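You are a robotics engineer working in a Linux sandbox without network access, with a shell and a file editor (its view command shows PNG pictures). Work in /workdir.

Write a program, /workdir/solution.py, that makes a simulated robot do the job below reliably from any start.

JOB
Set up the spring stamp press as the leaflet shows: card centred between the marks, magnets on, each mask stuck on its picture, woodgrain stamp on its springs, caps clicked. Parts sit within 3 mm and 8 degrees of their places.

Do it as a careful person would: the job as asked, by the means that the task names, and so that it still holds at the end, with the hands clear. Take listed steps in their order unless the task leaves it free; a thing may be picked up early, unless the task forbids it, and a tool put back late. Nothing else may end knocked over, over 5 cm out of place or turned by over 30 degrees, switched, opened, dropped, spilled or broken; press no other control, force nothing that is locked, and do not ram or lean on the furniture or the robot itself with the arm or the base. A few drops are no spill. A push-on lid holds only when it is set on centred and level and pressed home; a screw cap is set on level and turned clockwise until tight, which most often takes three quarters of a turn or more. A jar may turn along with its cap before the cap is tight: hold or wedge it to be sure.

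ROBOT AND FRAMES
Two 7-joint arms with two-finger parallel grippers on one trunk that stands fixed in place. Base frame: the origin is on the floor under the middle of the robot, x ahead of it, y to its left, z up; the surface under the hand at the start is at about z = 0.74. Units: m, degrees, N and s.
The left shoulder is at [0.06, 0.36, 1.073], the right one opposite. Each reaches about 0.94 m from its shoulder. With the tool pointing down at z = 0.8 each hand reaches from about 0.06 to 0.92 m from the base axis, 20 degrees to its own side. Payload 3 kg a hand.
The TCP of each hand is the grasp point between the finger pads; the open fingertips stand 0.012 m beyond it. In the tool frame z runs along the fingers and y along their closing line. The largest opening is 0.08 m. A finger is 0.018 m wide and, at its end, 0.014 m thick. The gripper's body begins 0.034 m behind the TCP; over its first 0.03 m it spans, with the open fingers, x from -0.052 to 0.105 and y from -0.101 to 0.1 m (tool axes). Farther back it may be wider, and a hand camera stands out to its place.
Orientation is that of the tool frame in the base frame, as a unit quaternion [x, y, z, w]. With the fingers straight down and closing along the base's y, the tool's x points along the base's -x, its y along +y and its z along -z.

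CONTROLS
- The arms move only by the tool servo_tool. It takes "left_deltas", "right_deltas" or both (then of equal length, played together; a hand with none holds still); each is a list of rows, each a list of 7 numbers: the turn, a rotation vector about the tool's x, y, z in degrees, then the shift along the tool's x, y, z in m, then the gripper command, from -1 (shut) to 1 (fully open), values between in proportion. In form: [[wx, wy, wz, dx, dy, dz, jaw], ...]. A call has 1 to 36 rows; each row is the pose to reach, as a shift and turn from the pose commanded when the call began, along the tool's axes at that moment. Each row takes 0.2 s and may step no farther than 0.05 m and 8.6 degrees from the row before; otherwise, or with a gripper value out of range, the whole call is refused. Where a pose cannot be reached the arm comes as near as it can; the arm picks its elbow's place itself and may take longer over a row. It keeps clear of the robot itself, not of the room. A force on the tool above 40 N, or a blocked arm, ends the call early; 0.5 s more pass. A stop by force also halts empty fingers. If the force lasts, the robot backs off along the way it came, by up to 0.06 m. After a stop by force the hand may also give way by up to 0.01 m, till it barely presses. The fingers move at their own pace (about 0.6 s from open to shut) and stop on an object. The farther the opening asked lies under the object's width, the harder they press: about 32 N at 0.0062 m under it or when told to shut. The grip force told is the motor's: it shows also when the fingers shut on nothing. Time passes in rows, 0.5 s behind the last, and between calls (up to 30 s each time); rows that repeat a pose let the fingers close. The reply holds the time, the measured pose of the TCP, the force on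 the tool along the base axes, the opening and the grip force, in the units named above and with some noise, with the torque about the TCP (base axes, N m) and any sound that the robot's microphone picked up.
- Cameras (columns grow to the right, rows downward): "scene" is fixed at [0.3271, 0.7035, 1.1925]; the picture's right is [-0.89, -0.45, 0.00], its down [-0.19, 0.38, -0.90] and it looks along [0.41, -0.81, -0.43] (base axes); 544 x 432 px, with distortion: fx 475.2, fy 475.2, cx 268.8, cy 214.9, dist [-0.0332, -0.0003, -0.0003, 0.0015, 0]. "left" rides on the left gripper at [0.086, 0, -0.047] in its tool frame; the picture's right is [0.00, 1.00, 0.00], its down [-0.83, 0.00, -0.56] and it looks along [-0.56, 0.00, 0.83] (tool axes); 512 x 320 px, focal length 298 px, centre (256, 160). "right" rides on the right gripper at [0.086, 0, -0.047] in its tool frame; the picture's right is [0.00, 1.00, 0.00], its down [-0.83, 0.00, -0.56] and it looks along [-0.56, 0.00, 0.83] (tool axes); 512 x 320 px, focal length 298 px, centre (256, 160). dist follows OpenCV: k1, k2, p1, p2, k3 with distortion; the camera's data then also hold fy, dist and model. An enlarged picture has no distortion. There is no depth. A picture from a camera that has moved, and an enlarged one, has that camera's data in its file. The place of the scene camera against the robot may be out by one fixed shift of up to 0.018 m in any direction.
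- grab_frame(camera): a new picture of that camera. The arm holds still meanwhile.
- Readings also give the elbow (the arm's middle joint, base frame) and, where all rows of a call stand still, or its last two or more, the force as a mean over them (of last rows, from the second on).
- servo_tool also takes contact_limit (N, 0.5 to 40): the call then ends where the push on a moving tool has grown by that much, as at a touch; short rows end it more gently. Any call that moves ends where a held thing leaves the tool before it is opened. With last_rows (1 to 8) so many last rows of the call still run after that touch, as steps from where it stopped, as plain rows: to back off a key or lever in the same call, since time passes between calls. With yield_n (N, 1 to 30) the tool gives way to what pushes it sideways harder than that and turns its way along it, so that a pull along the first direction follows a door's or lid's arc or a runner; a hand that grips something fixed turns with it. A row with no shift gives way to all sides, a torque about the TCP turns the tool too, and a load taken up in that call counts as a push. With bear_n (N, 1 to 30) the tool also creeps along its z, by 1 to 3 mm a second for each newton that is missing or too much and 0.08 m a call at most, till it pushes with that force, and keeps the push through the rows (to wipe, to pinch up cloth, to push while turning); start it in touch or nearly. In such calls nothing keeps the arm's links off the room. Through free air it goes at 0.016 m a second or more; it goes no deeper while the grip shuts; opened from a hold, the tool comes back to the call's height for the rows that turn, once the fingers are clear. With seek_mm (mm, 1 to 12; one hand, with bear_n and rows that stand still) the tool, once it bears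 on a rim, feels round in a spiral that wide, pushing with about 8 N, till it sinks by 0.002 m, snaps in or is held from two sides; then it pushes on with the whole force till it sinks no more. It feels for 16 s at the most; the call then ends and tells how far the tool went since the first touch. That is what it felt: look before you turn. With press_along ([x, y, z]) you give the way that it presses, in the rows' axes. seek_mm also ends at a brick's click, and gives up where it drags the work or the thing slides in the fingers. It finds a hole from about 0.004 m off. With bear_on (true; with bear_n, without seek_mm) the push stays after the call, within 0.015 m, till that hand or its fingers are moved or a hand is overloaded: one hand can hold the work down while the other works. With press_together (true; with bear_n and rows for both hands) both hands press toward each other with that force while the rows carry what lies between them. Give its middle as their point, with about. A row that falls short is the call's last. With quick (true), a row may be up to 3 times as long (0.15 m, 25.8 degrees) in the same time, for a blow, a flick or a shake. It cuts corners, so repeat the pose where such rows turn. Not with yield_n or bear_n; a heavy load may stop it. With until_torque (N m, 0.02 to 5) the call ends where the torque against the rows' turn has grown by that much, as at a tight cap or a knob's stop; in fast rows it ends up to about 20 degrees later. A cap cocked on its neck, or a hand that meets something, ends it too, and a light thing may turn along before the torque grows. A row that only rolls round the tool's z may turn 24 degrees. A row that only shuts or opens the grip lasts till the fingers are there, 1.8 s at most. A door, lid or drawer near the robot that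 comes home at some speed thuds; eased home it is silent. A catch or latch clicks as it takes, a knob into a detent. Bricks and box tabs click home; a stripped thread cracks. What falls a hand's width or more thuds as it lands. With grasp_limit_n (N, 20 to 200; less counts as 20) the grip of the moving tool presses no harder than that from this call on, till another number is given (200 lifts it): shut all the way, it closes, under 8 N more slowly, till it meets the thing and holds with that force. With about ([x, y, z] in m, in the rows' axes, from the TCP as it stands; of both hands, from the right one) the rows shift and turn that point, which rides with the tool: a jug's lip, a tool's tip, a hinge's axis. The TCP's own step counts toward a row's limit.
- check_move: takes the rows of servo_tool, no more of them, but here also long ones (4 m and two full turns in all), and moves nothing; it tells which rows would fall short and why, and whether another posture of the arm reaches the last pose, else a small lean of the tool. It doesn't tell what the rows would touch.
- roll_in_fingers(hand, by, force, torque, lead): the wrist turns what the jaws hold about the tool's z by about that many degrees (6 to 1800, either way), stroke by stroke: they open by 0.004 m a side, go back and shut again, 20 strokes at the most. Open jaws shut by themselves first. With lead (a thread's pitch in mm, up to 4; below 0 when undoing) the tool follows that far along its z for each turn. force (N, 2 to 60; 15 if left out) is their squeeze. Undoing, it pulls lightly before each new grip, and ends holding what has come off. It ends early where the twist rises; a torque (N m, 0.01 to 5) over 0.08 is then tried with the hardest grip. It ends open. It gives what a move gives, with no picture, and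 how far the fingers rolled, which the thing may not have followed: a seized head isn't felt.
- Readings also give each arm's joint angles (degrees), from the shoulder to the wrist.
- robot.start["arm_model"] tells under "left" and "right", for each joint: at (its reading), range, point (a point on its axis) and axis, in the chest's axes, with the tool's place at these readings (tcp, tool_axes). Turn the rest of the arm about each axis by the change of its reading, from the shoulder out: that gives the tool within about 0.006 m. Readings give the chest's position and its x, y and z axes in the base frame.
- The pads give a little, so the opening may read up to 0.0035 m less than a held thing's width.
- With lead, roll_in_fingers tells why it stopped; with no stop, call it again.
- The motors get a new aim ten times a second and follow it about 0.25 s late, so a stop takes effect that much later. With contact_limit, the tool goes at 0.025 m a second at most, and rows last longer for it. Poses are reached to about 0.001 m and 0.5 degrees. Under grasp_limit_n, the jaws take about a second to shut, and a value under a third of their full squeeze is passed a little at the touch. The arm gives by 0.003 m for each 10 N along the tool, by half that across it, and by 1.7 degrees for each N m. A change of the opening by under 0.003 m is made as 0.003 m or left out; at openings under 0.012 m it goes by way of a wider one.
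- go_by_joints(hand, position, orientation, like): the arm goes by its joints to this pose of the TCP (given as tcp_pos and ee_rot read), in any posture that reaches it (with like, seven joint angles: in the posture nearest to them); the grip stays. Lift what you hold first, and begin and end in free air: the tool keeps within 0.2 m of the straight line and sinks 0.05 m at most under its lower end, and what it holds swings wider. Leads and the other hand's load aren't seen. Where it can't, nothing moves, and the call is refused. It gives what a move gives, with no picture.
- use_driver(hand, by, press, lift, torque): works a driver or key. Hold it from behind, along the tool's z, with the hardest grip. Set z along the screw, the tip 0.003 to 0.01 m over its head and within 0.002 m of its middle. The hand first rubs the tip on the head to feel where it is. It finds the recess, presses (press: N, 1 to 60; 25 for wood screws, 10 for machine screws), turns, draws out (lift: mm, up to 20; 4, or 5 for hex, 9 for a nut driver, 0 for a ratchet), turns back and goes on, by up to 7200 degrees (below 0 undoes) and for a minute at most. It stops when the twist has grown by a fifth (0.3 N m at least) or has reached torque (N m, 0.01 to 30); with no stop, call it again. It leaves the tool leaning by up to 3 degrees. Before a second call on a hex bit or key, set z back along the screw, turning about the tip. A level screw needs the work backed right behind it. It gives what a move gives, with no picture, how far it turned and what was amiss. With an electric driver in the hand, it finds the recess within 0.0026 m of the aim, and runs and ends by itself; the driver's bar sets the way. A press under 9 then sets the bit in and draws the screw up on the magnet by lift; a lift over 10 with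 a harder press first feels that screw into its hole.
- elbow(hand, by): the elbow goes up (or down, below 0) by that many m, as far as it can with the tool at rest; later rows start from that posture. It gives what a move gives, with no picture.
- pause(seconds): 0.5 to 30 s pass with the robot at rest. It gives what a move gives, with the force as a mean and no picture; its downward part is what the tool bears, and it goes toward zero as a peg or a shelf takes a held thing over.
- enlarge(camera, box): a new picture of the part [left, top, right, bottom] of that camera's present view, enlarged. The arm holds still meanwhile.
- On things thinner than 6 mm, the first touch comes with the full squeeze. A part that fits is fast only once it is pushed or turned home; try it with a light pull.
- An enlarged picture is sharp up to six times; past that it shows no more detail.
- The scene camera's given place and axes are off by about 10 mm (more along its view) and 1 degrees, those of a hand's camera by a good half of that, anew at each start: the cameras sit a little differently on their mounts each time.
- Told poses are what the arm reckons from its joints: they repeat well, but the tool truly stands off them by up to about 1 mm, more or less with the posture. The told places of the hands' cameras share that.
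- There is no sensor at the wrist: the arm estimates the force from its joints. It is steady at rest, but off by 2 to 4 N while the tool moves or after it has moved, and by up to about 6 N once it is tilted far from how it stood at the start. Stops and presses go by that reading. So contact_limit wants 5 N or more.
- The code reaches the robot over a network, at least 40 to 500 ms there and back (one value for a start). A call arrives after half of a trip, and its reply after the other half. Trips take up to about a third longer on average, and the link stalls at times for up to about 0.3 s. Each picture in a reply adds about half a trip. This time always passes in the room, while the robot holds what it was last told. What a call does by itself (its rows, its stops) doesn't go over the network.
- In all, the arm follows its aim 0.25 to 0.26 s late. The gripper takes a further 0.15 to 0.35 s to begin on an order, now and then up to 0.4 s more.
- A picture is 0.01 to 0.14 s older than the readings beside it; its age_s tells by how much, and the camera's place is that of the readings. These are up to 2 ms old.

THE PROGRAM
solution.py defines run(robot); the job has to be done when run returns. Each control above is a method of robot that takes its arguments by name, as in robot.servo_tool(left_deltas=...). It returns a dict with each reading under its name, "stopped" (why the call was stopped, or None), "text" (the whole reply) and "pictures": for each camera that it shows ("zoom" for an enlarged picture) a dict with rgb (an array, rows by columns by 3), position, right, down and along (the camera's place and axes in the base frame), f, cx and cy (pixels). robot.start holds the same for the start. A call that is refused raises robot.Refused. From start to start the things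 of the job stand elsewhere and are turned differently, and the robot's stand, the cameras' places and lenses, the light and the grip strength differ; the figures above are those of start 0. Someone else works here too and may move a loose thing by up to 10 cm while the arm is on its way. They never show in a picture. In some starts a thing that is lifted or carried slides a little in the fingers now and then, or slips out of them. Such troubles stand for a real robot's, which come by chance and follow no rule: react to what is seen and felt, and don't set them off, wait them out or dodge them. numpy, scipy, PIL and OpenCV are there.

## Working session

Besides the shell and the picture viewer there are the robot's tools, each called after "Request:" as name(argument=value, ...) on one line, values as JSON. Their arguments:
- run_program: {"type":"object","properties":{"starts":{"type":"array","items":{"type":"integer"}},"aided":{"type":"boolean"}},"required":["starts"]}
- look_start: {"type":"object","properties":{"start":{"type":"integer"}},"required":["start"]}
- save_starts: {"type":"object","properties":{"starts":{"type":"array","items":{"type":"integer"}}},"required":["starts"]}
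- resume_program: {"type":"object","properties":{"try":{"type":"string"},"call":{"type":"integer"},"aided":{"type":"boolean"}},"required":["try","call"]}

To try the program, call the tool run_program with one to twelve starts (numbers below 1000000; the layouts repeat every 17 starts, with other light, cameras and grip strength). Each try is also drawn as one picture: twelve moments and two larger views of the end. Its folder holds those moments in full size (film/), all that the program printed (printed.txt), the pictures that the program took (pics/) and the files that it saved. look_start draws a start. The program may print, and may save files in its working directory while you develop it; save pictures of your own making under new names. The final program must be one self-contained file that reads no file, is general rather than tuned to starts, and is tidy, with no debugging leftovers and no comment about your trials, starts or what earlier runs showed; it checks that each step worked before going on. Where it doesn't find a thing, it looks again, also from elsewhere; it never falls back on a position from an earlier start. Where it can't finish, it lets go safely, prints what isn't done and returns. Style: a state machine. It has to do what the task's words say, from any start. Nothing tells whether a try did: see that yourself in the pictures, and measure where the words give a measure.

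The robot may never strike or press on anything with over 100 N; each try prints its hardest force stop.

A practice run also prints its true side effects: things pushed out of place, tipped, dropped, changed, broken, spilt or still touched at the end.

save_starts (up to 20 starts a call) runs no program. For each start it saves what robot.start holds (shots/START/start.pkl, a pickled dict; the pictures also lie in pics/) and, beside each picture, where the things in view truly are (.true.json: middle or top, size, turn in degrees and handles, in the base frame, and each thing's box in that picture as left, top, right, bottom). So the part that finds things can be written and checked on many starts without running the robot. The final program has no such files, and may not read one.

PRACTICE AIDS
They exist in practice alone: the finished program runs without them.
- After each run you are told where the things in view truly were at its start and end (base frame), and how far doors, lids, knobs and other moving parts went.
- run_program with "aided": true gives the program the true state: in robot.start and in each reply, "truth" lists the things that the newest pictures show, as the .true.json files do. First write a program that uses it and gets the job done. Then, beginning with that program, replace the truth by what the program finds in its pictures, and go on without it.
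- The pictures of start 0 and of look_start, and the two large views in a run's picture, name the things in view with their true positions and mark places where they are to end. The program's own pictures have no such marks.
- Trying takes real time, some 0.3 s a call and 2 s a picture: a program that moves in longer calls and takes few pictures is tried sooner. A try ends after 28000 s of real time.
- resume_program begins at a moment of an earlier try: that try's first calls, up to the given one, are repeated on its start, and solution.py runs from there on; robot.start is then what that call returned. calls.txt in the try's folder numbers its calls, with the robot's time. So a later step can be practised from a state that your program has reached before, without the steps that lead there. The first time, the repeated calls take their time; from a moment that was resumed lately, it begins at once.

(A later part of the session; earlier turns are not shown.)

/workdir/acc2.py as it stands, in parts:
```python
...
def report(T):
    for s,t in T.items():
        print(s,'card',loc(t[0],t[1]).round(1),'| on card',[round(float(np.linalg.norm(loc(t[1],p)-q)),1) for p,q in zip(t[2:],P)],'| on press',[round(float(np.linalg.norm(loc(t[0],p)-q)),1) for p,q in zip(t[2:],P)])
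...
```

Request:
run_program(starts=[63,64,65,66,67,68,69,70,71,72,73,74])

```text
start 63: the program ran to its end; ended at 823 s after 475 calls; force stops 0; side effects: none; picture: runs/053_start63/film.png
truly, at the start (base frame, m): spring stamp press middle [0.661, 0.012, 0.773], turned -90.0 degrees; stamped card panel middle [0.54, 0.236, 0.764], turned -104.0 degrees; blue maple mask middle [0.768, 0.207, 0.756], turned -114.0 degrees; blue birch mask middle [0.779, 0.303, 0.756], turned -69.0 degrees; blue beech mask middle [0.769, 0.255, 0.756], turned -84.0 degrees; blue large acorn mask middle [0.719, 0.287, 0.756], turned -109.0 degrees; blue small acorn mask middle [0.713, 0.227, 0.756], turned -84.0 degrees; woodgrain stamp bar middle [0.555, -0.136, 0.776], turned -86.0 degrees; coil spring middle [0.588, -0.231, 0.764], turned -75.0 degrees; red knob magnet middle [0.481, -0.259, 0.758], turned -75.0 degrees; coil spring middle [0.602, -0.283, 0.764], turned -75.0 degrees; red knob magnet middle [0.495, -0.312, 0.758], turned -75.0 degrees; yellow post cap middle [0.546, -0.227, 0.757], turned 58.0 degrees; yellow post cap middle [0.548, -0.297, 0.757], turned -75.0 degrees; acorn cut-out middle [0.655, 0.392, 0.769], turned -90.0 degrees; green beech leaf cut-out middle [0.725, 0.392, 0.787], turned -90.0 degrees
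truly, at the end (base frame, m): spring stamp press middle [0.661, 0.012, 0.773], turned -90.0 degrees; stamped card panel middle [0.66, 0.01, 0.756], turned -90.0 degrees; blue maple mask middle [0.7, -0.007, 0.765], turned -92.0 degrees; blue birch mask middle [0.665, 0.04, 0.765], turned -90.0 degrees; blue beech mask middle [0.646, -0.019, 0.765], turned -91.0 degrees; blue large acorn mask middle [0.619, 0.015, 0.765], turned -91.0 degrees; blue small acorn mask middle [0.608, 0.047, 0.765], turned -90.0 degrees; woodgrain stamp bar middle [0.66, 0.012, 0.8], turned -90.0 degrees; coil spring middle [0.561, 0.013, 0.768], turned -46.0 degrees; red knob magnet middle [0.606, -0.03, 0.767], turned -101.0 degrees; coil spring middle [0.76, 0.011, 0.768], turned -90.0 degrees; red knob magnet middle [0.716, 0.053, 0.767], turned 0.0 degrees; yellow post cap middle [0.761, 0.012, 0.802], turned 117.0 degrees; yellow post cap middle [0.561, 0.013, 0.802], turned 0.0 degrees; peg board middle [0.541, -0.271, 0.75], turned -75.0 degrees; card rest middle [0.539, 0.237, 0.752], turned -104.0 degrees

start 64: the program ran to its end; ended at 658 s after 331 calls; force stops 0; side effects: none; picture: runs/053_start64/film.png
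truly, at the start (base frame, m): spring stamp press middle [0.757, 0.022, 0.773], turned -83.0 degrees; stamped card panel middle [0.609, 0.216, 0.764], turned -100.0 degrees; blue maple mask middle [0.858, 0.189, 0.756], turned -101.0 degrees; blue birch mask middle [0.847, 0.284, 0.756], turned -56.0 degrees; blue beech mask middle [0.848, 0.236, 0.756], turned -71.0 degrees; blue large acorn mask middle [0.793, 0.256, 0.756], turned -96.0 degrees; blue small acorn mask middle [0.804, 0.206, 0.755], turned -154.0 degrees; woodgrain stamp bar middle [0.742, -0.147, 0.776], turned -91.0 degrees; coil spring middle [0.765, -0.25, 0.764], turned -100.0 degrees; red knob magnet middle [0.657, -0.231, 0.758], turned -100.0 degrees; coil spring middle [0.774, -0.292, 0.764], turned -160.0 degrees; red knob magnet middle [0.641, -0.269, 0.758], turned -76.0 degrees; yellow post cap middle [0.704, -0.228, 0.757], turned -3.0 degrees; yellow post cap middle [0.702, -0.294, 0.757], turned -100.0 degrees; acorn cut-out middle [0.705, 0.392, 0.769], turned -90.0 degrees; acorn cut-out middle [0.635, 0.468, 0.769], turned -90.0 degrees
truly, at the end (base frame, m): spring stamp press middle [0.719, 0.018, 0.773], turned -84.0 degrees; stamped card panel middle [0.718, 0.018, 0.756], turned -84.0 degrees; blue maple mask middle [0.758, 0.005, 0.765], turned -84.0 degrees; blue birch mask middle [0.718, 0.048, 0.765], turned -84.0 degrees; blue beech mask middle [0.708, -0.013, 0.765], turned -85.0 degrees; blue large acorn mask middle [0.677, 0.018, 0.765], turned -84.0 degrees; blue small acorn mask middle [0.663, 0.051, 0.765], turned -84.0 degrees; woodgrain stamp bar middle [0.742, -0.147, 0.776], turned -91.0 degrees; coil spring middle [0.765, -0.25, 0.764], turned -100.0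 degrees; red knob magnet middle [0.667, -0.029, 0.767], turned -110.0 degrees; coil spring middle [0.774, -0.292, 0.764], turned -160.0 degrees; red knob magnet middle [0.769, 0.066, 0.767], turned -69.0 degrees; yellow post cap middle [0.704, -0.228, 0.757], turned -3.0 degrees; yellow post cap middle [0.702, -0.294, 0.757], turned -100.0 degrees; card rest middle [0.616, 0.214, 0.752], turned -100.0 degrees; stamp rest middle [0.742, -0.147, 0.75], turned -91.0 degrees
far magnet: the far magnet is no longer where it was

start 65: the program ran to its end; ended at 698 s after 399 calls; force stops 0; side effects: none; picture: runs/053_start65/film.png
truly, at the start (base frame, m): spring stamp press middle [0.636, -0.022, 0.773], turned -88.0 degrees; stamped card panel middle [0.507, 0.163, 0.764], turned -75.0 degrees; blue maple mask middle [0.796, 0.139, 0.756], turned -118.0 degrees; blue birch mask middle [0.808, 0.253, 0.755], turned -47.0 degrees; blue beech mask middle [0.801, 0.186, 0.756], turned -88.0 degrees; blue large acorn mask middle [0.753, 0.222, 0.756], turned -113.0 degrees; blue small acorn mask middle [0.743, 0.163, 0.756], turned -88.0 degrees; woodgrain stamp bar middle [0.737, -0.351, 0.76], turned -1.0 degrees; coil spring middle [0.671, -0.312, 0.764], turned -81.0 degrees; red knob magnet middle [0.562, -0.329, 0.758], turned -81.0 degrees; coil spring middle [0.68, -0.365, 0.764], turned -81.0 degrees; red knob magnet middle [0.571, -0.383, 0.758], turned -81.0 degrees; yellow post cap middle [0.617, -0.321, 0.757], turned -81.0 degrees; yellow post cap middle [0.625, -0.374, 0.757], turned -81.0 degrees; stamp rest middle [0.616, -0.222, 0.75], turned -81.0 degrees; peg board middle [0.621, -0.347, 0.75], turned -81.0 degrees
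truly, at the end (base frame, m): spring stamp press middle [0.584, -0.007, 0.773], turned -88.0 degrees; stamped card panel middle [0.583, -0.006, 0.756], turned -88.0 degrees; blue maple mask middle [0.624, -0.023, 0.765], turned -88.0 degrees; blue birch mask middle [0.587, 0.022, 0.765], turned -88.0 degrees; blue beech mask middle [0.57, -0.035, 0.765], turned -88.0 degrees; blue large acorn mask middle [0.543, -0.002, 0.765], turned -88.0 degrees; blue small acorn mask middle [0.529, 0.029, 0.765], turned -88.0 degrees; woodgrain stamp bar middle [0.737, -0.351, 0.76], turned -1.0 degrees; coil spring middle [0.684, -0.002, 0.768], turned -48.0 degrees; red knob magnet middle [0.637, 0.038, 0.767], turned -4.0 degrees; coil spring middle [0.68, -0.365, 0.764], turned -81.0 degrees; red knob magnet middle [0.531, -0.049, 0.767], turned -79.0 degrees; yellow post cap middle [0.617, -0.321, 0.757], turned -81.0 degrees; yellow post cap middle [0.625, -0.374, 0.757], turned -81.0 degrees; card rest middle [0.514, 0.166, 0.752], turned -75.0 degrees; stamp rest middle [0.616, -0.222, 0.75], turned -81.0 degrees
card: the press is no longer where it was
near spring: the fingers met something on their way to the near spring

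start 66: the program ran to its end; ended at 884 s after 488 calls; force stops 1, the hardest at 40 N; side effects: none; picture: runs/053_start66/film.png
truly, at the start (base frame, m): spring stamp press middle [0.661, 0.035, 0.773], turned -85.0 degrees; stamped card panel middle [0.552, 0.235, 0.764], turned -90.0 degrees; blue maple mask middle [0.783, 0.191, 0.756], turned -112.0 degrees; blue birch mask middle [0.789, 0.287, 0.756], turned -67.0 degrees; blue beech mask middle [0.782, 0.239, 0.756], turned -82.0 degrees; blue large acorn mask middle [0.713, 0.255, 0.755], turned -41.0 degrees; blue small acorn mask middle [0.717, 0.195, 0.755], turned -170.0 degrees; woodgrain stamp bar middle [0.662, -0.149, 0.776], turned -92.0 degrees; coil spring middle [0.686, -0.243, 0.764], turned -95.0 degrees; red knob magnet middle [0.576, -0.234, 0.758], turned -95.0 degrees; coil spring middle [0.682, -0.296, 0.764], turned -95.0 degrees; red knob magnet middle [0.593, -0.281, 0.758], turned 34.0 degrees; yellow post cap middle [0.618, -0.238, 0.757], turned -82.0 degrees; yellow post cap middle [0.627, -0.292, 0.757], turned -95.0 degrees; green beech leaf cut-out middle [0.725, 0.392, 0.787], turned -90.0 degrees; acorn cut-out middle [0.655, 0.392, 0.769], turned -90.0 degrees
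truly, at the end (base frame, m): spring stamp press middle [0.661, 0.035, 0.773], turned -85.0 degrees; stamped card panel middle [0.662, 0.033, 0.756], turned -84.0 degrees; blue maple mask middle [0.704, 0.019, 0.765], turned -85.0 degrees; blue birch mask middle [0.665, 0.062, 0.765], turned -84.0 degrees; blue beech mask middle [0.651, 0.004, 0.765], turned -85.0 degrees; blue large acorn mask middle [0.622, 0.034, 0.765], turned -85.0 degrees; blue small acorn mask middle [0.605, 0.065, 0.765], turned -83.0 degrees; woodgrain stamp bar middle [0.661, 0.036, 0.8], turned -85.0 degrees; coil spring middle [0.562, 0.027, 0.768], turned -44.0 degrees; red knob magnet middle [0.612, -0.012, 0.767], turned -105.0 degrees; coil spring middle [0.761, 0.044, 0.768], turned -90.0 degrees; red knob magnet middle [0.713, 0.082, 0.767], turned 160.0 degrees; yellow post cap middle [0.618, -0.238, 0.757], turned -82.0 degrees; yellow post cap middle [0.73, 0.007, 0.765], turned -13.0 degrees; peg board middle [0.629, -0.265, 0.75], turned -95.0 degrees; card rest middle [0.56, 0.235, 0.752], turned -91.0 degrees
far cap: the right arm was stopped: stopped in row 18 (right hand): the held thing left the tool; the commanded pose is now the measured one
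far cap: the right arm was stopped: stopped in row 2 (right hand): the force on the tool passed its limit at 40 N (the readings are from after the stop); the commanded pose is now the measured one
far cap: the right arm fell short
far cap: the right arm fell short
far cap: the right arm fell short
Not done: far cap, near cap

start 67: the program ran to its end; ended at 864 s after 537 calls; force stops 0; side effects: none; picture: runs/053_start67/film.png
truly, at the start (base frame, m): spring stamp press middle [0.661, 0.043, 0.773], turned -92.0 degrees; stamped card panel middle [0.57, 0.265, 0.764], turned -82.0 degrees; blue maple mask middle [0.769, 0.192, 0.756], turned -114.0 degrees; blue birch mask middle [0.78, 0.288, 0.756], turned -69.0 degrees; blue beech mask middle [0.77, 0.24, 0.756], turned -84.0 degrees; blue large acorn mask middle [0.72, 0.272, 0.756], turned -109.0 degrees; blue small acorn mask middle [0.715, 0.212, 0.756], turned -84.0 degrees; woodgrain stamp bar middle [0.622, -0.128, 0.776], turned -89.0 degrees; coil spring middle [0.738, -0.255, 0.764], turned -77.0 degrees; red knob magnet middle [0.612, -0.28, 0.758], turned -66.0 degrees; coil spring middle [0.732, -0.313, 0.764], turned -150.0 degrees; red knob magnet middle [0.629, -0.347, 0.758], turned -178.0 degrees; yellow post cap middle [0.669, -0.266, 0.757], turned 173.0 degrees; yellow post cap middle [0.697, -0.32, 0.757], turned -77.0 degrees; acorn cut-out middle [0.655, 0.392, 0.769], turned -90.0 degrees; green beech leaf cut-out middle [0.725, 0.392, 0.787], turned -90.0 degrees
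truly, at the end (base frame, m): spring stamp press middle [0.662, 0.043, 0.773], turned -92.0 degrees; stamped card panel middle [0.662, 0.043, 0.756], turned -93.0 degrees; blue maple mask middle [0.701, 0.024, 0.765], turned -93.0 degrees; blue birch mask middle [0.668, 0.07, 0.765], turned -93.0 degrees; blue beech mask middle [0.647, 0.015, 0.765], turned -93.0 degrees; blue large acorn mask middle [0.621, 0.05, 0.765], turned -94.0 degrees; blue small acorn mask middle [0.61, 0.082, 0.765], turned -93.0 degrees; woodgrain stamp bar middle [0.661, 0.042, 0.8], turned -92.0 degrees; coil spring middle [0.761, 0.038, 0.768], turned -78.0 degrees; red knob magnet middle [0.72, 0.081, 0.767], turned -72.0 degrees; coil spring middle [0.562, 0.046, 0.768], turned -93.0 degrees; red knob magnet middle [0.606, 0.004, 0.767], turned 180.0 degrees; yellow post cap middle [0.562, 0.047, 0.802], turned -130.0 degrees; yellow post cap middle [0.762, 0.039, 0.802], turned -34.0 degrees; peg board middle [0.691, -0.294, 0.75], turned -77.0 degrees; acorn cut-out middle [0.585, 0.468, 0.769], turned -90.0 degrees
maple mask: no grip on it is within reach and clear of its surroundings

start 68: the program ran to its end; ended at 788 s after 436 calls; force stops 0; side effects: none; picture: runs/053_start68/film.png
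truly, at the start (base frame, m): spring stamp press middle [0.661, 0.039, 0.773], turned -93.0 degrees; stamped card panel middle [0.648, 0.239, 0.764], turned -120.0 degrees; blue maple mask middle [0.852, 0.18, 0.755], turned -123.0 degrees; blue birch mask middle [0.841, 0.291, 0.756], turned -57.0 degrees; blue beech mask middle [0.842, 0.243, 0.756], turned -72.0 degrees; blue large acorn mask middle [0.786, 0.263, 0.756], turned -97.0 degrees; blue small acorn mask middle [0.793, 0.204, 0.756], turned -72.0 degrees; woodgrain stamp bar middle [0.739, -0.128, 0.776], turned -84.0 degrees; coil spring middle [0.726, -0.242, 0.764], turned -68.0 degrees; red knob magnet middle [0.624, -0.283, 0.758], turned -68.0 degrees; coil spring middle [0.746, -0.293, 0.764], turned -68.0 degrees; red knob magnet middle [0.644, -0.333, 0.758], turned -68.0 degrees; yellow post cap middle [0.675, -0.262, 0.757], turned -68.0 degrees; yellow post cap middle [0.695, -0.313, 0.757], turned -68.0 degrees; acorn cut-out middle [0.705, 0.392, 0.769], turned -90.0 degrees; peg board middle [0.685, -0.288, 0.75], turned -68.0 degrees
truly, at the end (base frame, m): spring stamp press middle [0.661, 0.039, 0.773], turned -93.0 degrees; stamped card panel middle [0.661, 0.039, 0.756], turned -93.0 degrees; blue maple mask middle [0.699, 0.021, 0.765], turned -93.0 degrees; blue birch mask middle [0.667, 0.067, 0.765], turned -93.0 degrees; blue beech mask middle [0.647, 0.011, 0.765], turned -93.0 degrees; blue large acorn mask middle [0.621, 0.047, 0.765], turned -93.0 degrees; blue small acorn mask middle [0.609, 0.08, 0.765], turned -93.0 degrees; woodgrain stamp bar middle [0.661, 0.039, 0.8], turned -93.0 degrees; coil spring middle [0.761, 0.034, 0.768], turned -57.0 degrees; red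 knob magnet middle [0.717, 0.08, 0.767], turned 19.0 degrees; coil spring middle [0.561, 0.044, 0.768], turned -41.0 degrees; red knob magnet middle [0.604, 0.0, 0.767], turned -71.0 degrees; yellow post cap middle [0.561, 0.044, 0.802], turned -11.0 degrees; yellow post cap middle [0.761, 0.033, 0.802], turned 4.0 degrees; peg board middle [0.685, -0.288, 0.75], turned -68.0 degrees; acorn cut-out middle [0.635, 0.468, 0.769], turned -90.0 degrees

start 69: the program ran to its end; ended at 782 s after 489 calls; force stops 0; side effects: none; picture: runs/053_start69/film.png
truly, at the start (base frame, m): spring stamp press middle [0.607, -0.009, 0.773], turned -89.0 degrees; stamped card panel middle [0.517, 0.158, 0.764], turned -88.0 degrees; blue maple mask middle [0.722, 0.152, 0.756], turned -111.0 degrees; blue birch mask middle [0.727, 0.248, 0.756], turned -66.0 degrees; blue beech mask middle [0.72, 0.2, 0.756], turned -81.0 degrees; blue large acorn mask middle [0.668, 0.229, 0.756], turned -106.0 degrees; blue small acorn mask middle [0.666, 0.169, 0.756], turned -81.0 degrees; woodgrain stamp bar middle [0.669, -0.18, 0.776], turned -101.0 degrees; coil spring middle [0.702, -0.333, 0.764], turned -101.0 degrees; red knob magnet middle [0.6, -0.296, 0.758], turned 71.0 degrees; coil spring middle [0.692, -0.386, 0.764], turned -101.0 degrees; red knob magnet middle [0.584, -0.365, 0.758], turned -101.0 degrees; yellow post cap middle [0.648, -0.322, 0.757], turned -101.0 degrees; yellow post cap middle [0.638, -0.375, 0.757], turned -101.0 degrees; peg board middle [0.643, -0.349, 0.75], turned -101.0 degrees; card rest middle [0.527, 0.159, 0.752], turned -88.0 degrees
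truly, at the end (base frame, m): spring stamp press middle [0.606, -0.011, 0.773], turned -88.0 degrees; stamped card panel middle [0.606, -0.01, 0.756], turned -87.0 degrees; blue maple mask middle [0.647, -0.026, 0.765], turned -88.0 degrees; blue birch mask middle [0.608, 0.018, 0.765], turned -87.0 degrees; blue beech mask middle [0.594, -0.04, 0.765], turned -88.0 degrees; blue large acorn mask middle [0.565, -0.008, 0.765], turned -88.0 degrees; blue small acorn mask middle [0.552, 0.024, 0.765], turned -87.0 degrees; woodgrain stamp bar middle [0.607, -0.012, 0.8], turned -88.0 degrees; coil spring middle [0.506, -0.015, 0.768], turned -83.0 degrees; red knob magnet middle [0.553, -0.054, 0.767], turned 46.0 degrees; coil spring middle [0.706, -0.007, 0.768], turned -70.0 degrees; red knob magnet middle [0.659, 0.033, 0.767], turned -8.0 degrees; yellow post cap middle [0.706, -0.008, 0.802], turned -69.0 degrees; yellow post cap middle [0.506, -0.015, 0.802], turned -24.0 degrees; peg board middle [0.643, -0.349, 0.75], turned -101.0 degrees; acorn cut-out middle [0.605, 0.342, 0.769], turned -90.0 degrees

start 70: the program ran to its end; ended at 626 s after 357 calls; force stops 0; side effects: none; picture: runs/053_start70/film.png
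truly, at the start (base frame, m): spring stamp press middle [0.705, -0.005, 0.773], turned -92.0 degrees; stamped card panel middle [0.591, 0.162, 0.764], turned -98.0 degrees; blue maple mask middle [0.826, 0.15, 0.756], turned -106.0 degrees; blue birch mask middle [0.823, 0.246, 0.756], turned -61.0 degrees; blue beech mask middle [0.821, 0.198, 0.756], turned -76.0 degrees; blue large acorn mask middle [0.767, 0.222, 0.756], turned -101.0 degrees; blue small acorn mask middle [0.769, 0.162, 0.756], turned -76.0 degrees; woodgrain stamp bar middle [0.548, -0.281, 0.759], turned 4.0 degrees; coil spring middle [0.817, -0.294, 0.764], turned -82.0 degrees; red knob magnet middle [0.708, -0.31, 0.758], turned -82.0 degrees; coil spring middle [0.837, -0.35, 0.764], turned 156.0 degrees; red knob magnet middle [0.716, -0.364, 0.758], turned -82.0 degrees; yellow post cap middle [0.744, -0.304, 0.757], turned -159.0 degrees; yellow post cap middle [0.771, -0.355, 0.757], turned -82.0 degrees; stamp rest middle [0.71, -0.18, 0.75], turned -90.0 degrees; peg board middle [0.767, -0.329, 0.75], turned -82.0 degrees
truly, at the end (base frame, m): spring stamp press middle [0.705, -0.005, 0.773], turned -92.0 degrees; stamped card panel middle [0.705, -0.006, 0.756], turned -91.0 degrees; blue maple mask middle [0.744, -0.023, 0.765], turned -91.0 degrees; blue birch mask middle [0.708, 0.023, 0.765], turned -91.0 degrees; blue beech mask middle [0.689, -0.033, 0.765], turned -92.0 degrees; blue large acorn mask middle [0.664, 0.001, 0.765], turned -92.0 degrees; blue small acorn mask middle [0.653, 0.034, 0.765], turned -91.0 degrees; woodgrain stamp bar middle [0.548, -0.281, 0.759], turned 4.0 degrees; red knob magnet middle [0.761, 0.035, 0.767], turned -68.0 degrees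; coil spring middle [0.837, -0.35, 0.764], turned 156.0 degrees; red knob magnet middle [0.65, -0.046, 0.767], turned -83.0 degrees; yellow post cap middle [0.744, -0.304, 0.757], turned -159.0 degrees; yellow post cap middle [0.771, -0.355, 0.757], turned -82.0 degrees; stamp rest middle [0.71, -0.18, 0.75], turned -90.0 degrees; card rest middle [0.6, 0.161, 0.752], turned -99.0 degrees; black mask tile middle [0.8, 0.192, 0.743], turned -87.0 degrees

start 71: the program ran to its end; ended at 763 s after 436 calls; force stops 0; side effects: none; picture: runs/053_start71/film.png
truly, at the start (base frame, m): spring stamp press middle [0.66, 0.022, 0.773], turned -96.0 degrees; stamped card panel middle [0.583, 0.214, 0.764], turned -67.0 degrees; blue maple mask middle [0.823, 0.18, 0.756], turned -115.0 degrees; blue birch mask middle [0.834, 0.275, 0.756], turned -70.0 degrees; blue beech mask middle [0.824, 0.228, 0.756], turned -85.0 degrees; blue large acorn mask middle [0.774, 0.26, 0.756], turned -110.0 degrees; blue small acorn mask middle [0.768, 0.2, 0.756], turned -85.0 degrees; woodgrain stamp bar middle [0.697, -0.134, 0.776], turned -91.0 degrees; coil spring middle [0.793, -0.284, 0.764], turned -95.0 degrees; red knob magnet middle [0.719, -0.221, 0.758], turned -123.0 degrees; coil spring middle [0.782, -0.327, 0.764], turned -123.0 degrees; red knob magnet middle [0.69, -0.267, 0.758], turned -123.0 degrees; yellow post cap middle [0.765, -0.252, 0.757], turned -123.0 degrees; yellow post cap middle [0.717, -0.295, 0.757], turned -122.0 degrees; stamp rest middle [0.697, -0.134, 0.75], turned -91.0 degrees; peg board middle [0.751, -0.274, 0.75], turned -123.0 degrees
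truly, at the end (base frame, m): spring stamp press middle [0.66, 0.022, 0.773], turned -96.0 degrees; stamped card panel middle [0.66, 0.021, 0.756], turned -95.0 degrees; blue maple mask middle [0.698, 0.0, 0.765], turned -96.0 degrees; blue birch mask middle [0.667, 0.05, 0.765], turned -95.0 degrees; blue beech mask middle [0.644, -0.006, 0.765], turned -95.0 degrees; blue large acorn mask middle [0.622, 0.03, 0.765], turned -96.0 degrees; blue small acorn mask middle [0.611, 0.063, 0.765], turned -95.0 degrees; woodgrain stamp bar middle [0.66, 0.022, 0.8], turned -96.0 degrees; coil spring middle [0.759, 0.012, 0.768], turned -11.0 degrees; red knob magnet middle [0.601, -0.014, 0.767], turned -99.0 degrees; coil spring middle [0.561, 0.032, 0.768], turned -99.0 degrees; red knob magnet middle [0.719, 0.061, 0.767], turned -9.0 degrees; yellow post cap middle [0.561, 0.032, 0.802], turned -69.0 degrees; yellow post cap middle [0.76, 0.012, 0.802], turned -82.0 degrees; peg board middle [0.751, -0.274, 0.75], turned -123.0 degrees; card rest middle [0.591, 0.217, 0.752], turned -68.0 degrees

start 72: the program ran to its end; ended at 794 s after 469 calls; force stops 0; side effects: none; picture: runs/053_start72/film.png
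truly, at the start (base frame, m): spring stamp press middle [0.611, -0.074, 0.773], turned -86.0 degrees; stamped card panel middle [0.442, 0.114, 0.764], turned -97.0 degrees; blue maple mask middle [0.722, 0.107, 0.756], turned -116.0 degrees; blue birch mask middle [0.736, 0.202, 0.756], turned -71.0 degrees; blue beech mask middle [0.725, 0.155, 0.756], turned -86.0 degrees; blue large acorn mask middle [0.668, 0.195, 0.755], turned 80.0 degrees; blue small acorn mask middle [0.672, 0.111, 0.755], turned 97.0 degrees; woodgrain stamp bar middle [0.547, -0.239, 0.776], turned -89.0 degrees; coil spring middle [0.738, -0.338, 0.764], turned -67.0 degrees; red knob magnet middle [0.636, -0.38, 0.758], turned -67.0 degrees; coil spring middle [0.759, -0.388, 0.764], turned -67.0 degrees; red knob magnet middle [0.657, -0.43, 0.758], turned -67.0 degrees; yellow post cap middle [0.687, -0.359, 0.757], turned -67.0 degrees; yellow post cap middle [0.708, -0.409, 0.757], turned -67.0 degrees; green beech leaf cut-out middle [0.675, 0.292, 0.787], turned -90.0 degrees; stamp rest middle [0.547, -0.239, 0.75], turned -89.0 degrees
truly, at the end (base frame, m): spring stamp press middle [0.611, -0.074, 0.773], turned -86.0 degrees; stamped card panel middle [0.611, -0.075, 0.756], turned -86.0 degrees; blue maple mask middle [0.652, -0.09, 0.765], turned -87.0 degrees; blue birch mask middle [0.613, -0.046, 0.765], turned -86.0 degrees; blue beech mask middle [0.599, -0.105, 0.765], turned -87.0 degrees; blue large acorn mask middle [0.571, -0.072, 0.765], turned -86.0 degrees; blue small acorn mask middle [0.555, -0.041, 0.765], turned -86.0 degrees; woodgrain stamp bar middle [0.612, -0.074, 0.8], turned -86.0 degrees; coil spring middle [0.511, -0.081, 0.768], turned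 -52.0 degrees; red knob magnet middle [0.663, -0.028, 0.767], turned 42.0 degrees; coil spring middle [0.711, -0.067, 0.768], turned -34.0 degrees; red knob magnet middle [0.56, -0.121, 0.767], turned -94.0 degrees; yellow post cap middle [0.703, -0.166, 0.749], turned -18.0 degrees; yellow post cap middle [0.708, -0.409, 0.757], turned -67.0 degrees; acorn cut-out middle [0.535, 0.368, 0.769], turned -90.0 degrees; peg board middle [0.697, -0.384, 0.75], turned -67.0 degrees
far cap: the right arm was stopped: stopped in row 14 (right hand): the held thing left the tool; the commanded pose is now the measured one
far cap: no grip on it is within reach and clear of its surroundings
far cap: no grip on it is within reach and clear of its surroundings
far cap: no grip on it is within reach and clear of its surroundings
far cap: no grip on it is within reach and clear of its surroundings
Not done: far cap, near cap

start 73: the program ran to its end; ended at 838 s after 497 calls; force stops 0; side effects: none; picture: runs/053_start73/film.png
truly, at the start (base frame, m): spring stamp press middle [0.666, 0.047, 0.773], turned -88.0 degrees; stamped card panel middle [0.62, 0.276, 0.764], turned -84.0 degrees; blue maple mask middle [0.804, 0.21, 0.756], turned -100.0 degrees; blue birch mask middle [0.792, 0.305, 0.756], turned -55.0 degrees; blue beech mask middle [0.794, 0.257, 0.756], turned -70.0 degrees; blue large acorn mask middle [0.738, 0.276, 0.756], turned -95.0 degrees; blue small acorn mask middle [0.746, 0.216, 0.756], turned -70.0 degrees; woodgrain stamp bar middle [0.692, -0.121, 0.776], turned -82.0 degrees; coil spring middle [0.728, -0.284, 0.764], turned -121.0 degrees; red knob magnet middle [0.634, -0.227, 0.758], turned -121.0 degrees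; coil spring middle [0.7, -0.331, 0.764], turned -121.0 degrees; red knob magnet middle [0.606, -0.274, 0.758], turned -121.0 degrees; yellow post cap middle [0.681, -0.256, 0.757], turned -121.0 degrees; yellow post cap middle [0.648, -0.317, 0.757], turned -19.0 degrees; peg board middle [0.667, -0.279, 0.75], turned -121.0 degrees; stamp rest middle [0.692, -0.121, 0.75], turned -82.0 degrees
truly, at the end (base frame, m): spring stamp press middle [0.666, 0.047, 0.773], turned -88.0 degrees; stamped card panel middle [0.667, 0.047, 0.756], turned -88.0 degrees; blue maple mask middle [0.707, 0.03, 0.765], turned -89.0 degrees; blue birch mask middle [0.671, 0.074, 0.765], turned -88.0 degrees; blue beech mask middle [0.652, 0.018, 0.765], turned -89.0 degrees; blue large acorn mask middle [0.626, 0.05, 0.765], turned -88.0 degrees; blue small acorn mask middle [0.613, 0.082, 0.765], turned -89.0 degrees; woodgrain stamp bar middle [0.666, 0.047, 0.8], turned -88.0 degrees; coil spring middle [0.567, 0.043, 0.768], turned -90.0 degrees; red knob magnet middle [0.72, 0.091, 0.767], turned -119.0 degrees; coil spring middle [0.767, 0.05, 0.768], turned -103.0 degrees; red knob magnet middle [0.613, 0.004, 0.767], turned -135.0 degrees; yellow post cap middle [0.437, -0.051, 0.749], turned 131.0 degrees; yellow post cap middle [0.648, -0.317, 0.757], turned -19.0 degrees; peg board middle [0.667, -0.279, 0.75], turned -121.0 degrees; acorn cut-out middle [0.585, 0.468, 0.769], turned -90.0 degrees
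far cap: the right arm was stopped: stopped in row 14 (right hand): the held thing left the tool; the commanded pose is now the measured one
far cap: the right arm fell short
far cap: the right arm fell short
far cap: the right arm fell short
far cap: the right arm fell short
Not done: far cap, near cap

start 74: the program ran to its end; ended at 756 s after 466 calls; force stops 0; side effects: none; picture: runs/053_start74/film.png
truly, at the start (base frame, m): spring stamp press middle [0.566, -0.064, 0.773], turned -84.0 degrees; stamped card panel middle [0.522, 0.169, 0.764], turned -94.0 degrees; blue maple mask middle [0.706, 0.092, 0.756], turned -117.0 degrees; blue birch mask middle [0.722, 0.187, 0.756], turned -72.0 degrees; blue beech mask middle [0.71, 0.14, 0.756], turned -87.0 degrees; blue large acorn mask middle [0.661, 0.174, 0.756], turned -112.0 degrees; blue small acorn mask middle [0.656, 0.1, 0.755], turned 130.0 degrees; woodgrain stamp bar middle [0.448, -0.3, 0.762], turned 7.0 degrees; coil spring middle [0.629, -0.338, 0.764], turned 71.0 degrees; red knob magnet middle [0.506, -0.326, 0.758], turned -89.0 degrees; coil spring middle [0.617, -0.378, 0.764], turned -89.0 degrees; red knob magnet middle [0.508, -0.38, 0.758], turned -89.0 degrees; yellow post cap middle [0.561, -0.325, 0.757], turned -89.0 degrees; yellow post cap middle [0.579, -0.38, 0.757], turned 168.0 degrees; peg board middle [0.562, -0.352, 0.75], turned -89.0 degrees; stamp rest middle [0.574, -0.227, 0.75], turned -89.0 degrees
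truly, at the end (base frame, m): spring stamp press middle [0.566, -0.064, 0.773], turned -84.0 degrees; stamped card panel middle [0.566, -0.063, 0.756], turned -84.0 degrees; blue maple mask middle [0.608, -0.076, 0.765], turned -84.0 degrees; blue birch mask middle [0.567, -0.033, 0.765], turned -83.0 degrees; blue beech mask middle [0.555, -0.093, 0.765], turned -85.0 degrees; blue large acorn mask middle [0.662, 0.174, 0.756], turned -112.0 degrees; blue small acorn mask middle [0.524, -0.016, 0.765], turned -97.0 degrees; woodgrain stamp bar middle [0.448, -0.3, 0.762], turned 7.0 degrees; coil spring middle [0.629, -0.338, 0.764], turned 71.0 degrees; red knob magnet middle [0.515, -0.11, 0.767], turned -83.0 degrees; coil spring middle [0.617, -0.378, 0.764], turned -89.0 degrees; red knob magnet middle [0.617, -0.016, 0.767], turned 7.0 degrees; yellow post cap middle [0.561, -0.325, 0.757], turned -89.0 degrees; yellow post cap middle [0.579, -0.38, 0.757], turned 168.0 degrees; green beech leaf cut-out middle [0.675, 0.292, 0.787], turned -90.0 degrees; toadstool cut-out middle [0.605, 0.368, 0.771], turned -90.0 degrees
small acorn mask: the left arm was stopped: stopped in row 21 (left hand): the held thing left the tool; the commanded pose is now the measured one
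small acorn mask: it is nowhere to be seen
small acorn mask: it is nowhere to be seen
small acorn mask: it is nowhere to be seen
small acorn mask: the small acorn mask is no longer where it was
Not done: small acorn mask, large acorn mask, far spring, near spring, stamp bar, far cap, near cap
```

```bash
cd /workdir && ./build && cmp solution.py final_plain.py; for s in 63 64 65 66 67 68 69 70 71 72 73 74; do echo $s $(grep END runs/053_start$s/log.txt | cut -c1-110); done; for s in 66 73 72; do echo == $s; grep -A26 "left the tool" runs/053_start$s/log.txt | tail -n +3 | cut -c1-150 | head -22; done; echo == 74; tail -22 runs/053_start74/log.txt | cut -c1-150; timeout 20 python3 - <<'E'
from acc2 import *
report({63:[(661,12,-90),(660,10,-90),(700,-7),(665,40),(646,-19),(619,15),(608,47),(716,53),(606,-30)],
67:[(662,43,-92),(662,43,-93),(701,24),(668,70),(647,15),(621,50),(610,82),(720,81),(606,4)],
68:[(661,39,-93),(661,39,-93),(699,21),(667,67),(647,11),(621,47),(609,80),(717,80),(604,0)],
69:[(606,-11,-88),(606,-10,-87),(647,-26),(608,18),(594,-40),(565,-8),(552,24),(659,33),(553,-54)],
71:[(660,22,-96),(660,21,-95),(698,0),(667,50),(644,-6),(622,30),(611,63),(719,61),(601,-14)]})
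E
```

```text
63 823 #475 END real 2006 []
64 657 #331 END real 4699 ['large acorn mask', 'far spring', 'near spring', 'stamp bar', 'far cap', 'near cap']
65 698 #399 END real 4560 ['near spring', 'stamp bar', 'far cap', 'near cap']
66 884 #488 END real 1566 ['far cap', 'near cap']
67 864 #537 END real 1767 []
68 788 #436 END real 1584 []
69 782 #489 END real 1563 []
70 626 #357 END real 4546 ['large acorn mask', 'far spring', 'near spring', 'stamp bar', 'far cap', 'near cap']
71 763 #436 END real 1422 []
72 794 #469 END real 1609 ['far cap', 'near cap']
73 838 #497 END real 1920 ['far cap', 'near cap']
74 756 #466 END real 1421 ['small acorn mask', 'large acorn mask', 'far spring', 'near spring', 'stamp bar', 'fa
== 66
 756 #411   check None None card (2.2 1.0 1.0 | 0.8 t0.0) press (661.2 35.8 754.2 | -85.1 t0.0) -> find
 763 #418 find:far cap (730.3 4.0 760.1 | 0.0 t0.0) ?
 768 #420 STAND (728.3 -1.9 764.0 | 82.7 t90.0) [0.24 0.97 0.  ]  -> stand_up
 783 #425     STOP stopped in row 2 (right hand): the force on the tool passed its limit at 40 N (the readings are from after the stop); the commanded
 783 #425 !! stand_up:far cap Trouble('the right arm was stopped: stopped in row 2 (right hand): the force on the tool passed its limit at 40 N (the r
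 791 #431   check None None card (2.1 1.1 1.0 | 0.8 t0.0) press (660.9 35.6 754.2 | -85.2 t0.0) -> find
 796 #436 find:far cap (737.7 13.7 755.2 | -90.0 t90.0) ?
 811 #442 !! stand_up:far cap Trouble('the right arm fell short')
 819 #449   check None None card (2.1 1.0 1.0 | 0.8 t0.0) press (661.0 35.4 754.2 | -85.1 t0.0) -> find
 824 #455 find:far cap (732.2 0.9 755.2 | 59.9 t90.0) ?
 839 #461 !! stand_up:far cap Trouble('the right arm fell short')
 847 #468   check None None card (2.2 1.0 1.0 | 0.8 t0.0) press (661.1 35.5 754.2 | -85.2 t0.0) -> find
 850 #472 find:far cap (730.2 3.7 760.8 | 0.0 t0.0) ?
 856 #474 STAND (732.3 15.1 764.0 | -90.0 t90.0) [-0.22 -0.97  0.  ]  -> stand_up
 872 #480 !! stand_up:far cap Trouble('the right arm fell short')
 880 #487   check None None card (2.1 1.1 1.0 | 0.8 t0.0) press (661.1 35.2 754.2 | -85.2 t0.0) -> finish
 884 #488 END real 1566 ['far cap', 'near cap'] 
== 73
 586 #327     feel short 24.3  [0.3, -0.2, 0.2]
 593 #333   check (0.0 0.0 0.0 | -0.0 t0.0) ? card (-0.3 0.2 1.0 | 0.1 t0.0) press (667.3 46.8 755.1 | -88.4 t0.0) -> begin
 596 #336 find:near spring (727.7 -283.7 747.8 | 0.0 t0.0) ?
 600 #338 STAND (728.6 -284.2 746.7 | 0.0 t0.0) [0. 0. 1.]  -> pick
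 614 #345   pick (728.6 -284.5 747.5 | 0.0 t0.0) ? op 0.0135 hand yaw 0 tilt -10 
 619 #347   held (-0.7 0.4 -0.4 | -0.0 t0.1) ? op 0.0135 conf (-0.1 -0.5 0.0 | 0.1 t0.0) 0.88
 627 #350     feel short 0.7  [0.8, -1.2, 1.3]
 634 #356   check (0.0 0.0 0.0 | -0.0 t0.0) ? card (-0.3 0.2 1.0 | 0.1 t0.0) press (667.3 46.4 755.1 | -88.5 t0.0) -> begin
 654 #374 AUDIT []
 656 #377 find:stamp bar (693.8 -121.6 759.6 | 97.6 t0.9) ?
 668 #383   pick (693.8 -121.6 759.2 | 97.6 t0.2) ? op 0.0291 hand yaw 38 tilt -0 
 671 #385   held (0.4 -0.1 -0.0 | 0.2 t0.1) ? op 0.0291 conf (0.1 0.4 0.0 | 0.0 t0.0) 0.84
 677 #387     feel short 0.1  [0.7, 0.0, 1.1]
 684 #393   check (-0.7 -0.5 0.4 | -0.1 t0.2) ? card (-0.2 0.3 1.0 | 0.1 t0.0) press (667.4 46.6 755.1 | -88.4 t0.0) -> begin
 688 #396 find:far cap (682.8 -255.5 742.8 | 0.0 t0.0) ?
 698 #402   pick (681.4 -255.8 747.2 | 0.0 t0.0) ? op 0.0172 hand yaw 15 tilt 15 
 702 #403     STOP stopped in row 14 (right hand): the held thing left the tool; the commanded pose is now the measured one
 702 #403 !! carry:far cap Trouble('the right arm was stopped: stopped in row 14 (right hand): the held thing left the tool; the commanded pose is now
 710 #410   check None None card (-0.2 0.3 1.0 | 0.1 t0.0) press (667.5 46.4 755.1 | -88.5 t0.0) -> find
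 715 #415 find:far cap (753.5 -120.0 756.1 | 98.5 t90.0) ?
 741 #426     feel short 6.2  [1.1, -1.1, -0.2]
 744 #428 STAND (746.4 -103.6 753.8 | -90.0 t90.0) [ 0.4  -0.92  0.  ]  -> find
== 72
 718 #424   check None None card (0.8 0.2 1.0 | -0.1 t0.0) press (610.4 -74.8 755.2 | -86.0 t0.0) -> find
 720 #427 find:far cap (701.6 -165.4 748.5 | 0.0 t0.0) ?
 724 #429 STAND (702.0 -166.0 739.7 | 0.0 t0.0) [0. 0. 1.]  -> pick
 724 #429 !! pick:far cap Trouble('no grip on it is within reach and clear of its surroundings')
 736 #435   check None None card (0.9 0.1 1.0 | -0.1 t0.0) press (610.3 -74.3 755.2 | -86.0 t0.0) -> find
 739 #438 find:far cap (700.7 -164.4 743.5 | 0.0 t0.0) ?
 743 #440 STAND (701.6 -166.1 739.9 | 0.0 t0.0) [0. 0. 1.]  -> pick
 743 #440 !! pick:far cap Trouble('no grip on it is within reach and clear of its surroundings')
 755 #446   check None None card (0.8 0.2 1.0 | -0.1 t0.0) press (610.1 -74.4 755.2 | -86.1 t0.0) -> find
 756 #449 find:far cap (700.6 -165.2 745.5 | 0.0 t0.0) ?
 759 #451 STAND (701.7 -166.5 740.3 | 0.0 t0.0) [0. 0. 1.]  -> pick
 759 #451 !! pick:far cap Trouble('no grip on it is within reach and clear of its surroundings')
 772 #457   check None None card (0.9 0.1 1.0 | -0.1 t0.0) press (610.1 -74.2 755.2 | -86.1 t0.0) -> find
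 774 #460 find:far cap (701.3 -165.5 748.5 | 0.0 t0.0) ?
 778 #462 STAND (701.7 -166.1 739.8 | 0.0 t0.0) [0. 0. 1.]  -> pick
 778 #462 !! pick:far cap Trouble('no grip on it is within reach and clear of its surroundings')
 790 #468   check None None card (0.8 0.2 1.0 | -0.1 t0.0) press (610.1 -74.6 755.2 | -86.0 t0.0) -> finish
 794 #469 END real 1609 ['far cap', 'near cap'] 
== 74
 437 #249 find:birch mask (721.6 186.5 747.8 | -71.7 t0.0) ?
 448 #255   pick (721.9 186.5 747.0 | -71.8 t0.0) ? op 0.0114 hand yaw 18 tilt -20 
 451 #257   held (0.4 0.0 -0.5 | -1.6 t0.6) ? op 0.0114 conf (-0.4 0.2 0.0 | 0.1 t0.0) 0.95
 457 #259     feel short 3.4  [1.1, -1.6, 1.3]
 466 #264     feel short 0.5  [0.2, -1.7, 0.3]
 468 #265     feel short 5.6  [-0.6, -1.2, 0.6]
 488 #276   check (-0.5 -0.1 0.0 | 0.4 t0.0) ? card (-1.0 0.6 1.0 | -0.1 t0.0) press (565.6 -63.9 755.8 | -84.0 t0.0) -> begin
 491 #280 find:small acorn mask (656.3 99.5 747.8 | 127.7 t0.0) ?
 506 #287   pick (656.1 99.7 748.0 | 127.0 t0.0) ? op 0.0114 hand yaw -143 tilt -0 
 510 #288     STOP stopped in row 21 (left hand): the held thing left the tool; the commanded pose is now the measured one
 510 #288 !! carry:small acorn mask Trouble('the left arm was stopped: stopped in row 21 (left hand): the held thing left the tool; the commanded pose
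 517 #294   check None None card (-1.0 0.4 1.0 | -0.1 t0.0) press (565.8 -64.2 755.8 | -84.0 t0.0) -> find
 572 #334 !! find:small acorn mask Trouble('it is nowhere to be seen')
 584 #341   check None None card (-1.0 0.5 1.0 | -0.2 t0.0) press (565.7 -64.1 755.8 | -84.0 t0.0) -> find
 641 #381 !! find:small acorn mask Trouble('it is nowhere to be seen')
 649 #387   check None None card (-1.0 0.5 1.0 | -0.2 t0.0) press (565.7 -64.0 755.8 | -84.0 t0.0) -> find
 700 #425 !! find:small acorn mask Trouble('it is nowhere to be seen')
 711 #432   check None None card (-0.9 0.4 1.0 | -0.1 t0.0) press (565.7 -64.0 755.8 | -84.0 t0.0) -> find
 741 #457 find:small acorn mask (486.1 18.2 775.0 | -61.4 t0.0) ?
 745 #459 !! pick:small acorn mask Trouble('the small acorn mask is no longer where it was')
 752 #465   check None None card (-0.9 0.5 1.0 | -0.1 t0.0) press (565.6 -64.0 755.8 | -84.0 t0.0) -> finish
 756 #466 END real 1421 ['small acorn mask', 'large acorn mask', 'far spring', 'near spring', 'stamp bar', 'far cap', 'near cap'] 
63 card [ 2. -1.] | on card [0.0, 1.4, 0.0, 1.0, 1.4, 1.4, 2.2] | on press [2.2, 1.0, 2.2, 2.8, 3.0, 1.0, 0.0]
67 card [0. 0.] | on card [0.1, 1.8, 0.5, 1.3, 2.0, 1.4, 1.1] | on press [0.7, 2.1, 0.5, 1.3, 0.9, 2.6, 1.1]
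68 card [0. 0.] | on card [1.5, 0.9, 1.5, 1.0, 1.1, 2.2, 0.1] | on press [1.5, 0.9, 1.5, 1.0, 1.1, 2.2, 0.1]
69 card [-1.  0.] | on card [1.1, 1.3, 0.6, 1.2, 1.5, 1.8, 0.9] | on press [0.7, 1.0, 1.1, 1.0, 1.2, 0.5, 1.0]
71 card [1.  0.1] | on card [0.7, 0.7, 0.8, 1.5, 0.7, 3.0, 2.1] | on press [0.9, 0.4, 1.1, 1.7, 2.3, 3.0, 0.1]
```

```bash
cd /workdir && for s in 66 73; do echo == $s; tail -32 runs/053_start$s/joints.txt | awk -F'|' '{print $1 $3}' | cut -c1-130 | head -24; done; tail -30 runs/053_start73/calls.txt | head -5
```

```text
== 66
437 stand_up:far cap  [0.3391, -0.274, 1.2201] [11.8, 49.3, 19.2, 75.7, -13.4, 54.3, -42.8]
439 stand_up:far cap  [0.3401, -0.2219, 1.1689] [24.6, 58.4, 6.2, 66.0, -6.4, 55.8, 16.0]
441 stand_up:far cap  [0.342, -0.2222, 1.1629] [24.4, 59.5, 6.4, 65.8, -6.3, 54.6, 15.4]
442 stand_up:far cap  [0.3421, -0.222, 1.1619] [24.5, 59.7, 6.4, 65.4, -6.4, 55.0, 15.2]
443 recover:far cap  [0.3421, -0.222, 1.1619] [24.4, 59.7, 6.4, 65.4, -6.4, 55.0, 15.2]
444 recover:far cap  [0.3392, -0.2212, 1.1721] [24.9, 57.8, 6.1, 65.6, -6.6, 57.1, 15.8]
445 recover:far cap  [0.3379, -0.225, 1.178] [24.2, 56.7, 6.7, 66.2, -6.0, 57.5, 15.1]
446 check_card:far cap  [0.317, -0.2159, 1.214] [26.5, 49.9, 10.2, 62.8, -7.5, 83.0, 2.9]
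448 check:far cap  [0.3111, -0.2407, 1.244] [22.5, 43.9, 9.5, 74.9, -7.8, 56.7, 3.1]
450 find:far cap  [0.2918, -0.2529, 1.276] [21.5, 37.1, 10.0, 83.3, -7.2, 55.1, 3.2]
453 find:far cap  [0.306, -0.2532, 1.2599] [20.7, 40.6, 9.3, 77.5, -6.3, 67.5, 2.5]
456 stand_up:far cap  [0.3332, -0.2779, 1.2331] [11.7, 46.6, 17.6, 80.2, -11.3, 51.8, -43.1]
458 stand_up:far cap  [0.339, -0.2191, 1.1689] [25.6, 58.4, 4.7, 65.8, -4.8, 56.1, 14.7]
460 stand_up:far cap  [0.341, -0.2191, 1.1621] [25.4, 59.6, 4.9, 65.5, -4.6, 54.9, 14.3]
461 stand_up:far cap  [0.341, -0.219, 1.1611] [25.4, 59.7, 4.9, 65.2, -4.7, 55.1, 14.3]
462 recover:far cap  [0.341, -0.219, 1.1611] [25.4, 59.7, 4.9, 65.3, -4.7, 55.0, 14.2]
463 recover:far cap  [0.3371, -0.2179, 1.172] [25.9, 57.7, 4.6, 65.8, -5.0, 57.1, 14.9]
464 recover:far cap  [0.336, -0.221, 1.18] [25.4, 56.3, 4.9, 66.9, -4.6, 56.5, 14.3]
465 check_card:far cap  [0.3148, -0.2129, 1.2138] [27.5, 49.9, 8.5, 62.6, -6.3, 82.9, 2.2]
467 check:far cap  [0.3098, -0.238, 1.245] [23.7, 43.8, 7.7, 74.7, -6.4, 57.0, 2.6]
469 find:far cap  [0.3288, -0.2702, 1.2351] [13.7, 46.1, 16.7, 68.8, -9.0, 63.4, -46.0]
473 stand_up:far cap  [0.2932, -0.2251, 1.2578] [30.2, 40.9, -0.1, 87.1, -3.6, 47.9, 37.7]
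475 stand_up:far cap  [0.3341, -0.272, 1.2271] [12.9, 47.7, 17.7, 76.8, -11.3, 54.3, -46.0]
477 stand_up:far cap  [0.338, -0.2189, 1.1692] [25.7, 58.3, 4.6, 66.0, -4.5, 55.8, 13.7]
== 73
442 check:far cap  [0.311, -0.2249, 1.2331] [27.3, 46.1, 3.5, 71.5, -2.9, 57.6, 1.0]
444 find:far cap  [0.2859, -0.193, 1.2389] [38.1, 44.8, -5.3, 70.4, -0.2, 61.7, 49.7]
446 find:far cap  [0.1579, -0.2878, 1.3758] [34.8, 7.2, 2.4, 131.6, 12.4, 53.1, 34.5]
449 stand_up:far cap  [0.149, -0.292, 1.3799] [34.4, 5.4, 4.2, 149.1, -0.9, 20.8, -0.5]
451 stand_up:far cap  [0.23, -0.22, 1.3151] [39.9, 27.7, -1.3, 152.7, -2.0, -32.4, 1.5]
453 stand_up:far cap  [0.2339, -0.217, 1.3101] [39.9, 29.0, -1.2, 152.2, -2.0, -33.1, 1.5]
454 stand_up:far cap  [0.2368, -0.218, 1.3081] [38.4, 29.5, 0.8, 151.7, 0.0, -32.7, -0.6]
455 recover:far cap  [0.2368, -0.218, 1.3081] [38.4, 29.5, 0.8, 151.7, -0.1, -32.7, -0.5]
456 recover:far cap  [0.2161, -0.2349, 1.331] [38.2, 23.1, 0.9, 154.1, -0.1, -28.7, -0.5]
457 check_card:far cap  [0.3141, -0.1989, 1.2001] [31.4, 52.5, 3.8, 58.6, -3.1, 84.0, 0.8]
459 check:far cap  [0.3099, -0.2229, 1.233] [27.8, 46.0, 2.9, 71.5, -2.7, 57.7, 1.0]
461 find:far cap  [0.2911, -0.236, 1.2681] [27.3, 38.8, 3.2, 80.8, -2.4, 55.2, 0.9]
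463 find:far cap  [0.1661, -0.2841, 1.372] [30.4, 9.0, 8.4, 128.6, -2.0, 57.4, 0.6]
467 stand_up:far cap  [0.149, -0.294, 1.3801] [30.1, 5.3, 8.4, 149.5, -2.1, 20.1, 3.1]
469 stand_up:far cap  [0.221, -0.208, 1.313] [46.7, 28.1, -8.8, 152.6, -6.9, -32.7, 7.4]
471 stand_up:far cap  [0.23, -0.213, 1.31] [42.2, 28.9, -3.7, 152.1, -3.6, -32.5, 3.5]
472 stand_up:far cap  [0.2371, -0.219, 1.308] [38.2, 29.2, 0.9, 151.9, 0.1, -32.7, -0.8]
473 recover:far cap  [0.2371, -0.219, 1.308] [38.2, 29.2, 0.9, 151.8, 0.1, -32.7, -0.8]
474 recover:far cap  [0.215, -0.236, 1.3319] [38.1, 22.8, 1.1, 154.2, 0.1, -28.7, -0.7]
475 check_card:far cap  [0.314, -0.1989, 1.2002] [31.3, 52.5, 3.9, 58.6, -3.1, 84.0, 0.9]
477 check:far cap  [0.3099, -0.2249, 1.2341] [27.5, 45.9, 3.2, 72.0, -2.4, 57.2, 0.6]
479 find:far cap  [0.329, -0.2579, 1.2279] [17.2, 47.3, 12.2, 66.7, -5.7, 63.7, -47.4]
482 find:far cap  [0.1652, -0.2861, 1.3741] [25.2, 8.6, 15.4, 130.2, -15.7, 53.5, -33.1]
485 stand_up:far cap  [0.148, -0.299, 1.3821] [24.6, 4.6, 13.4, 149.5, -3.9, 21.1, 5.2]
468 797.9 s enlarge
469 801.8 s servo_tool
470 801.9 s enlarge
471 803.0 s servo_tool
472 803.8 s servo_tool
```

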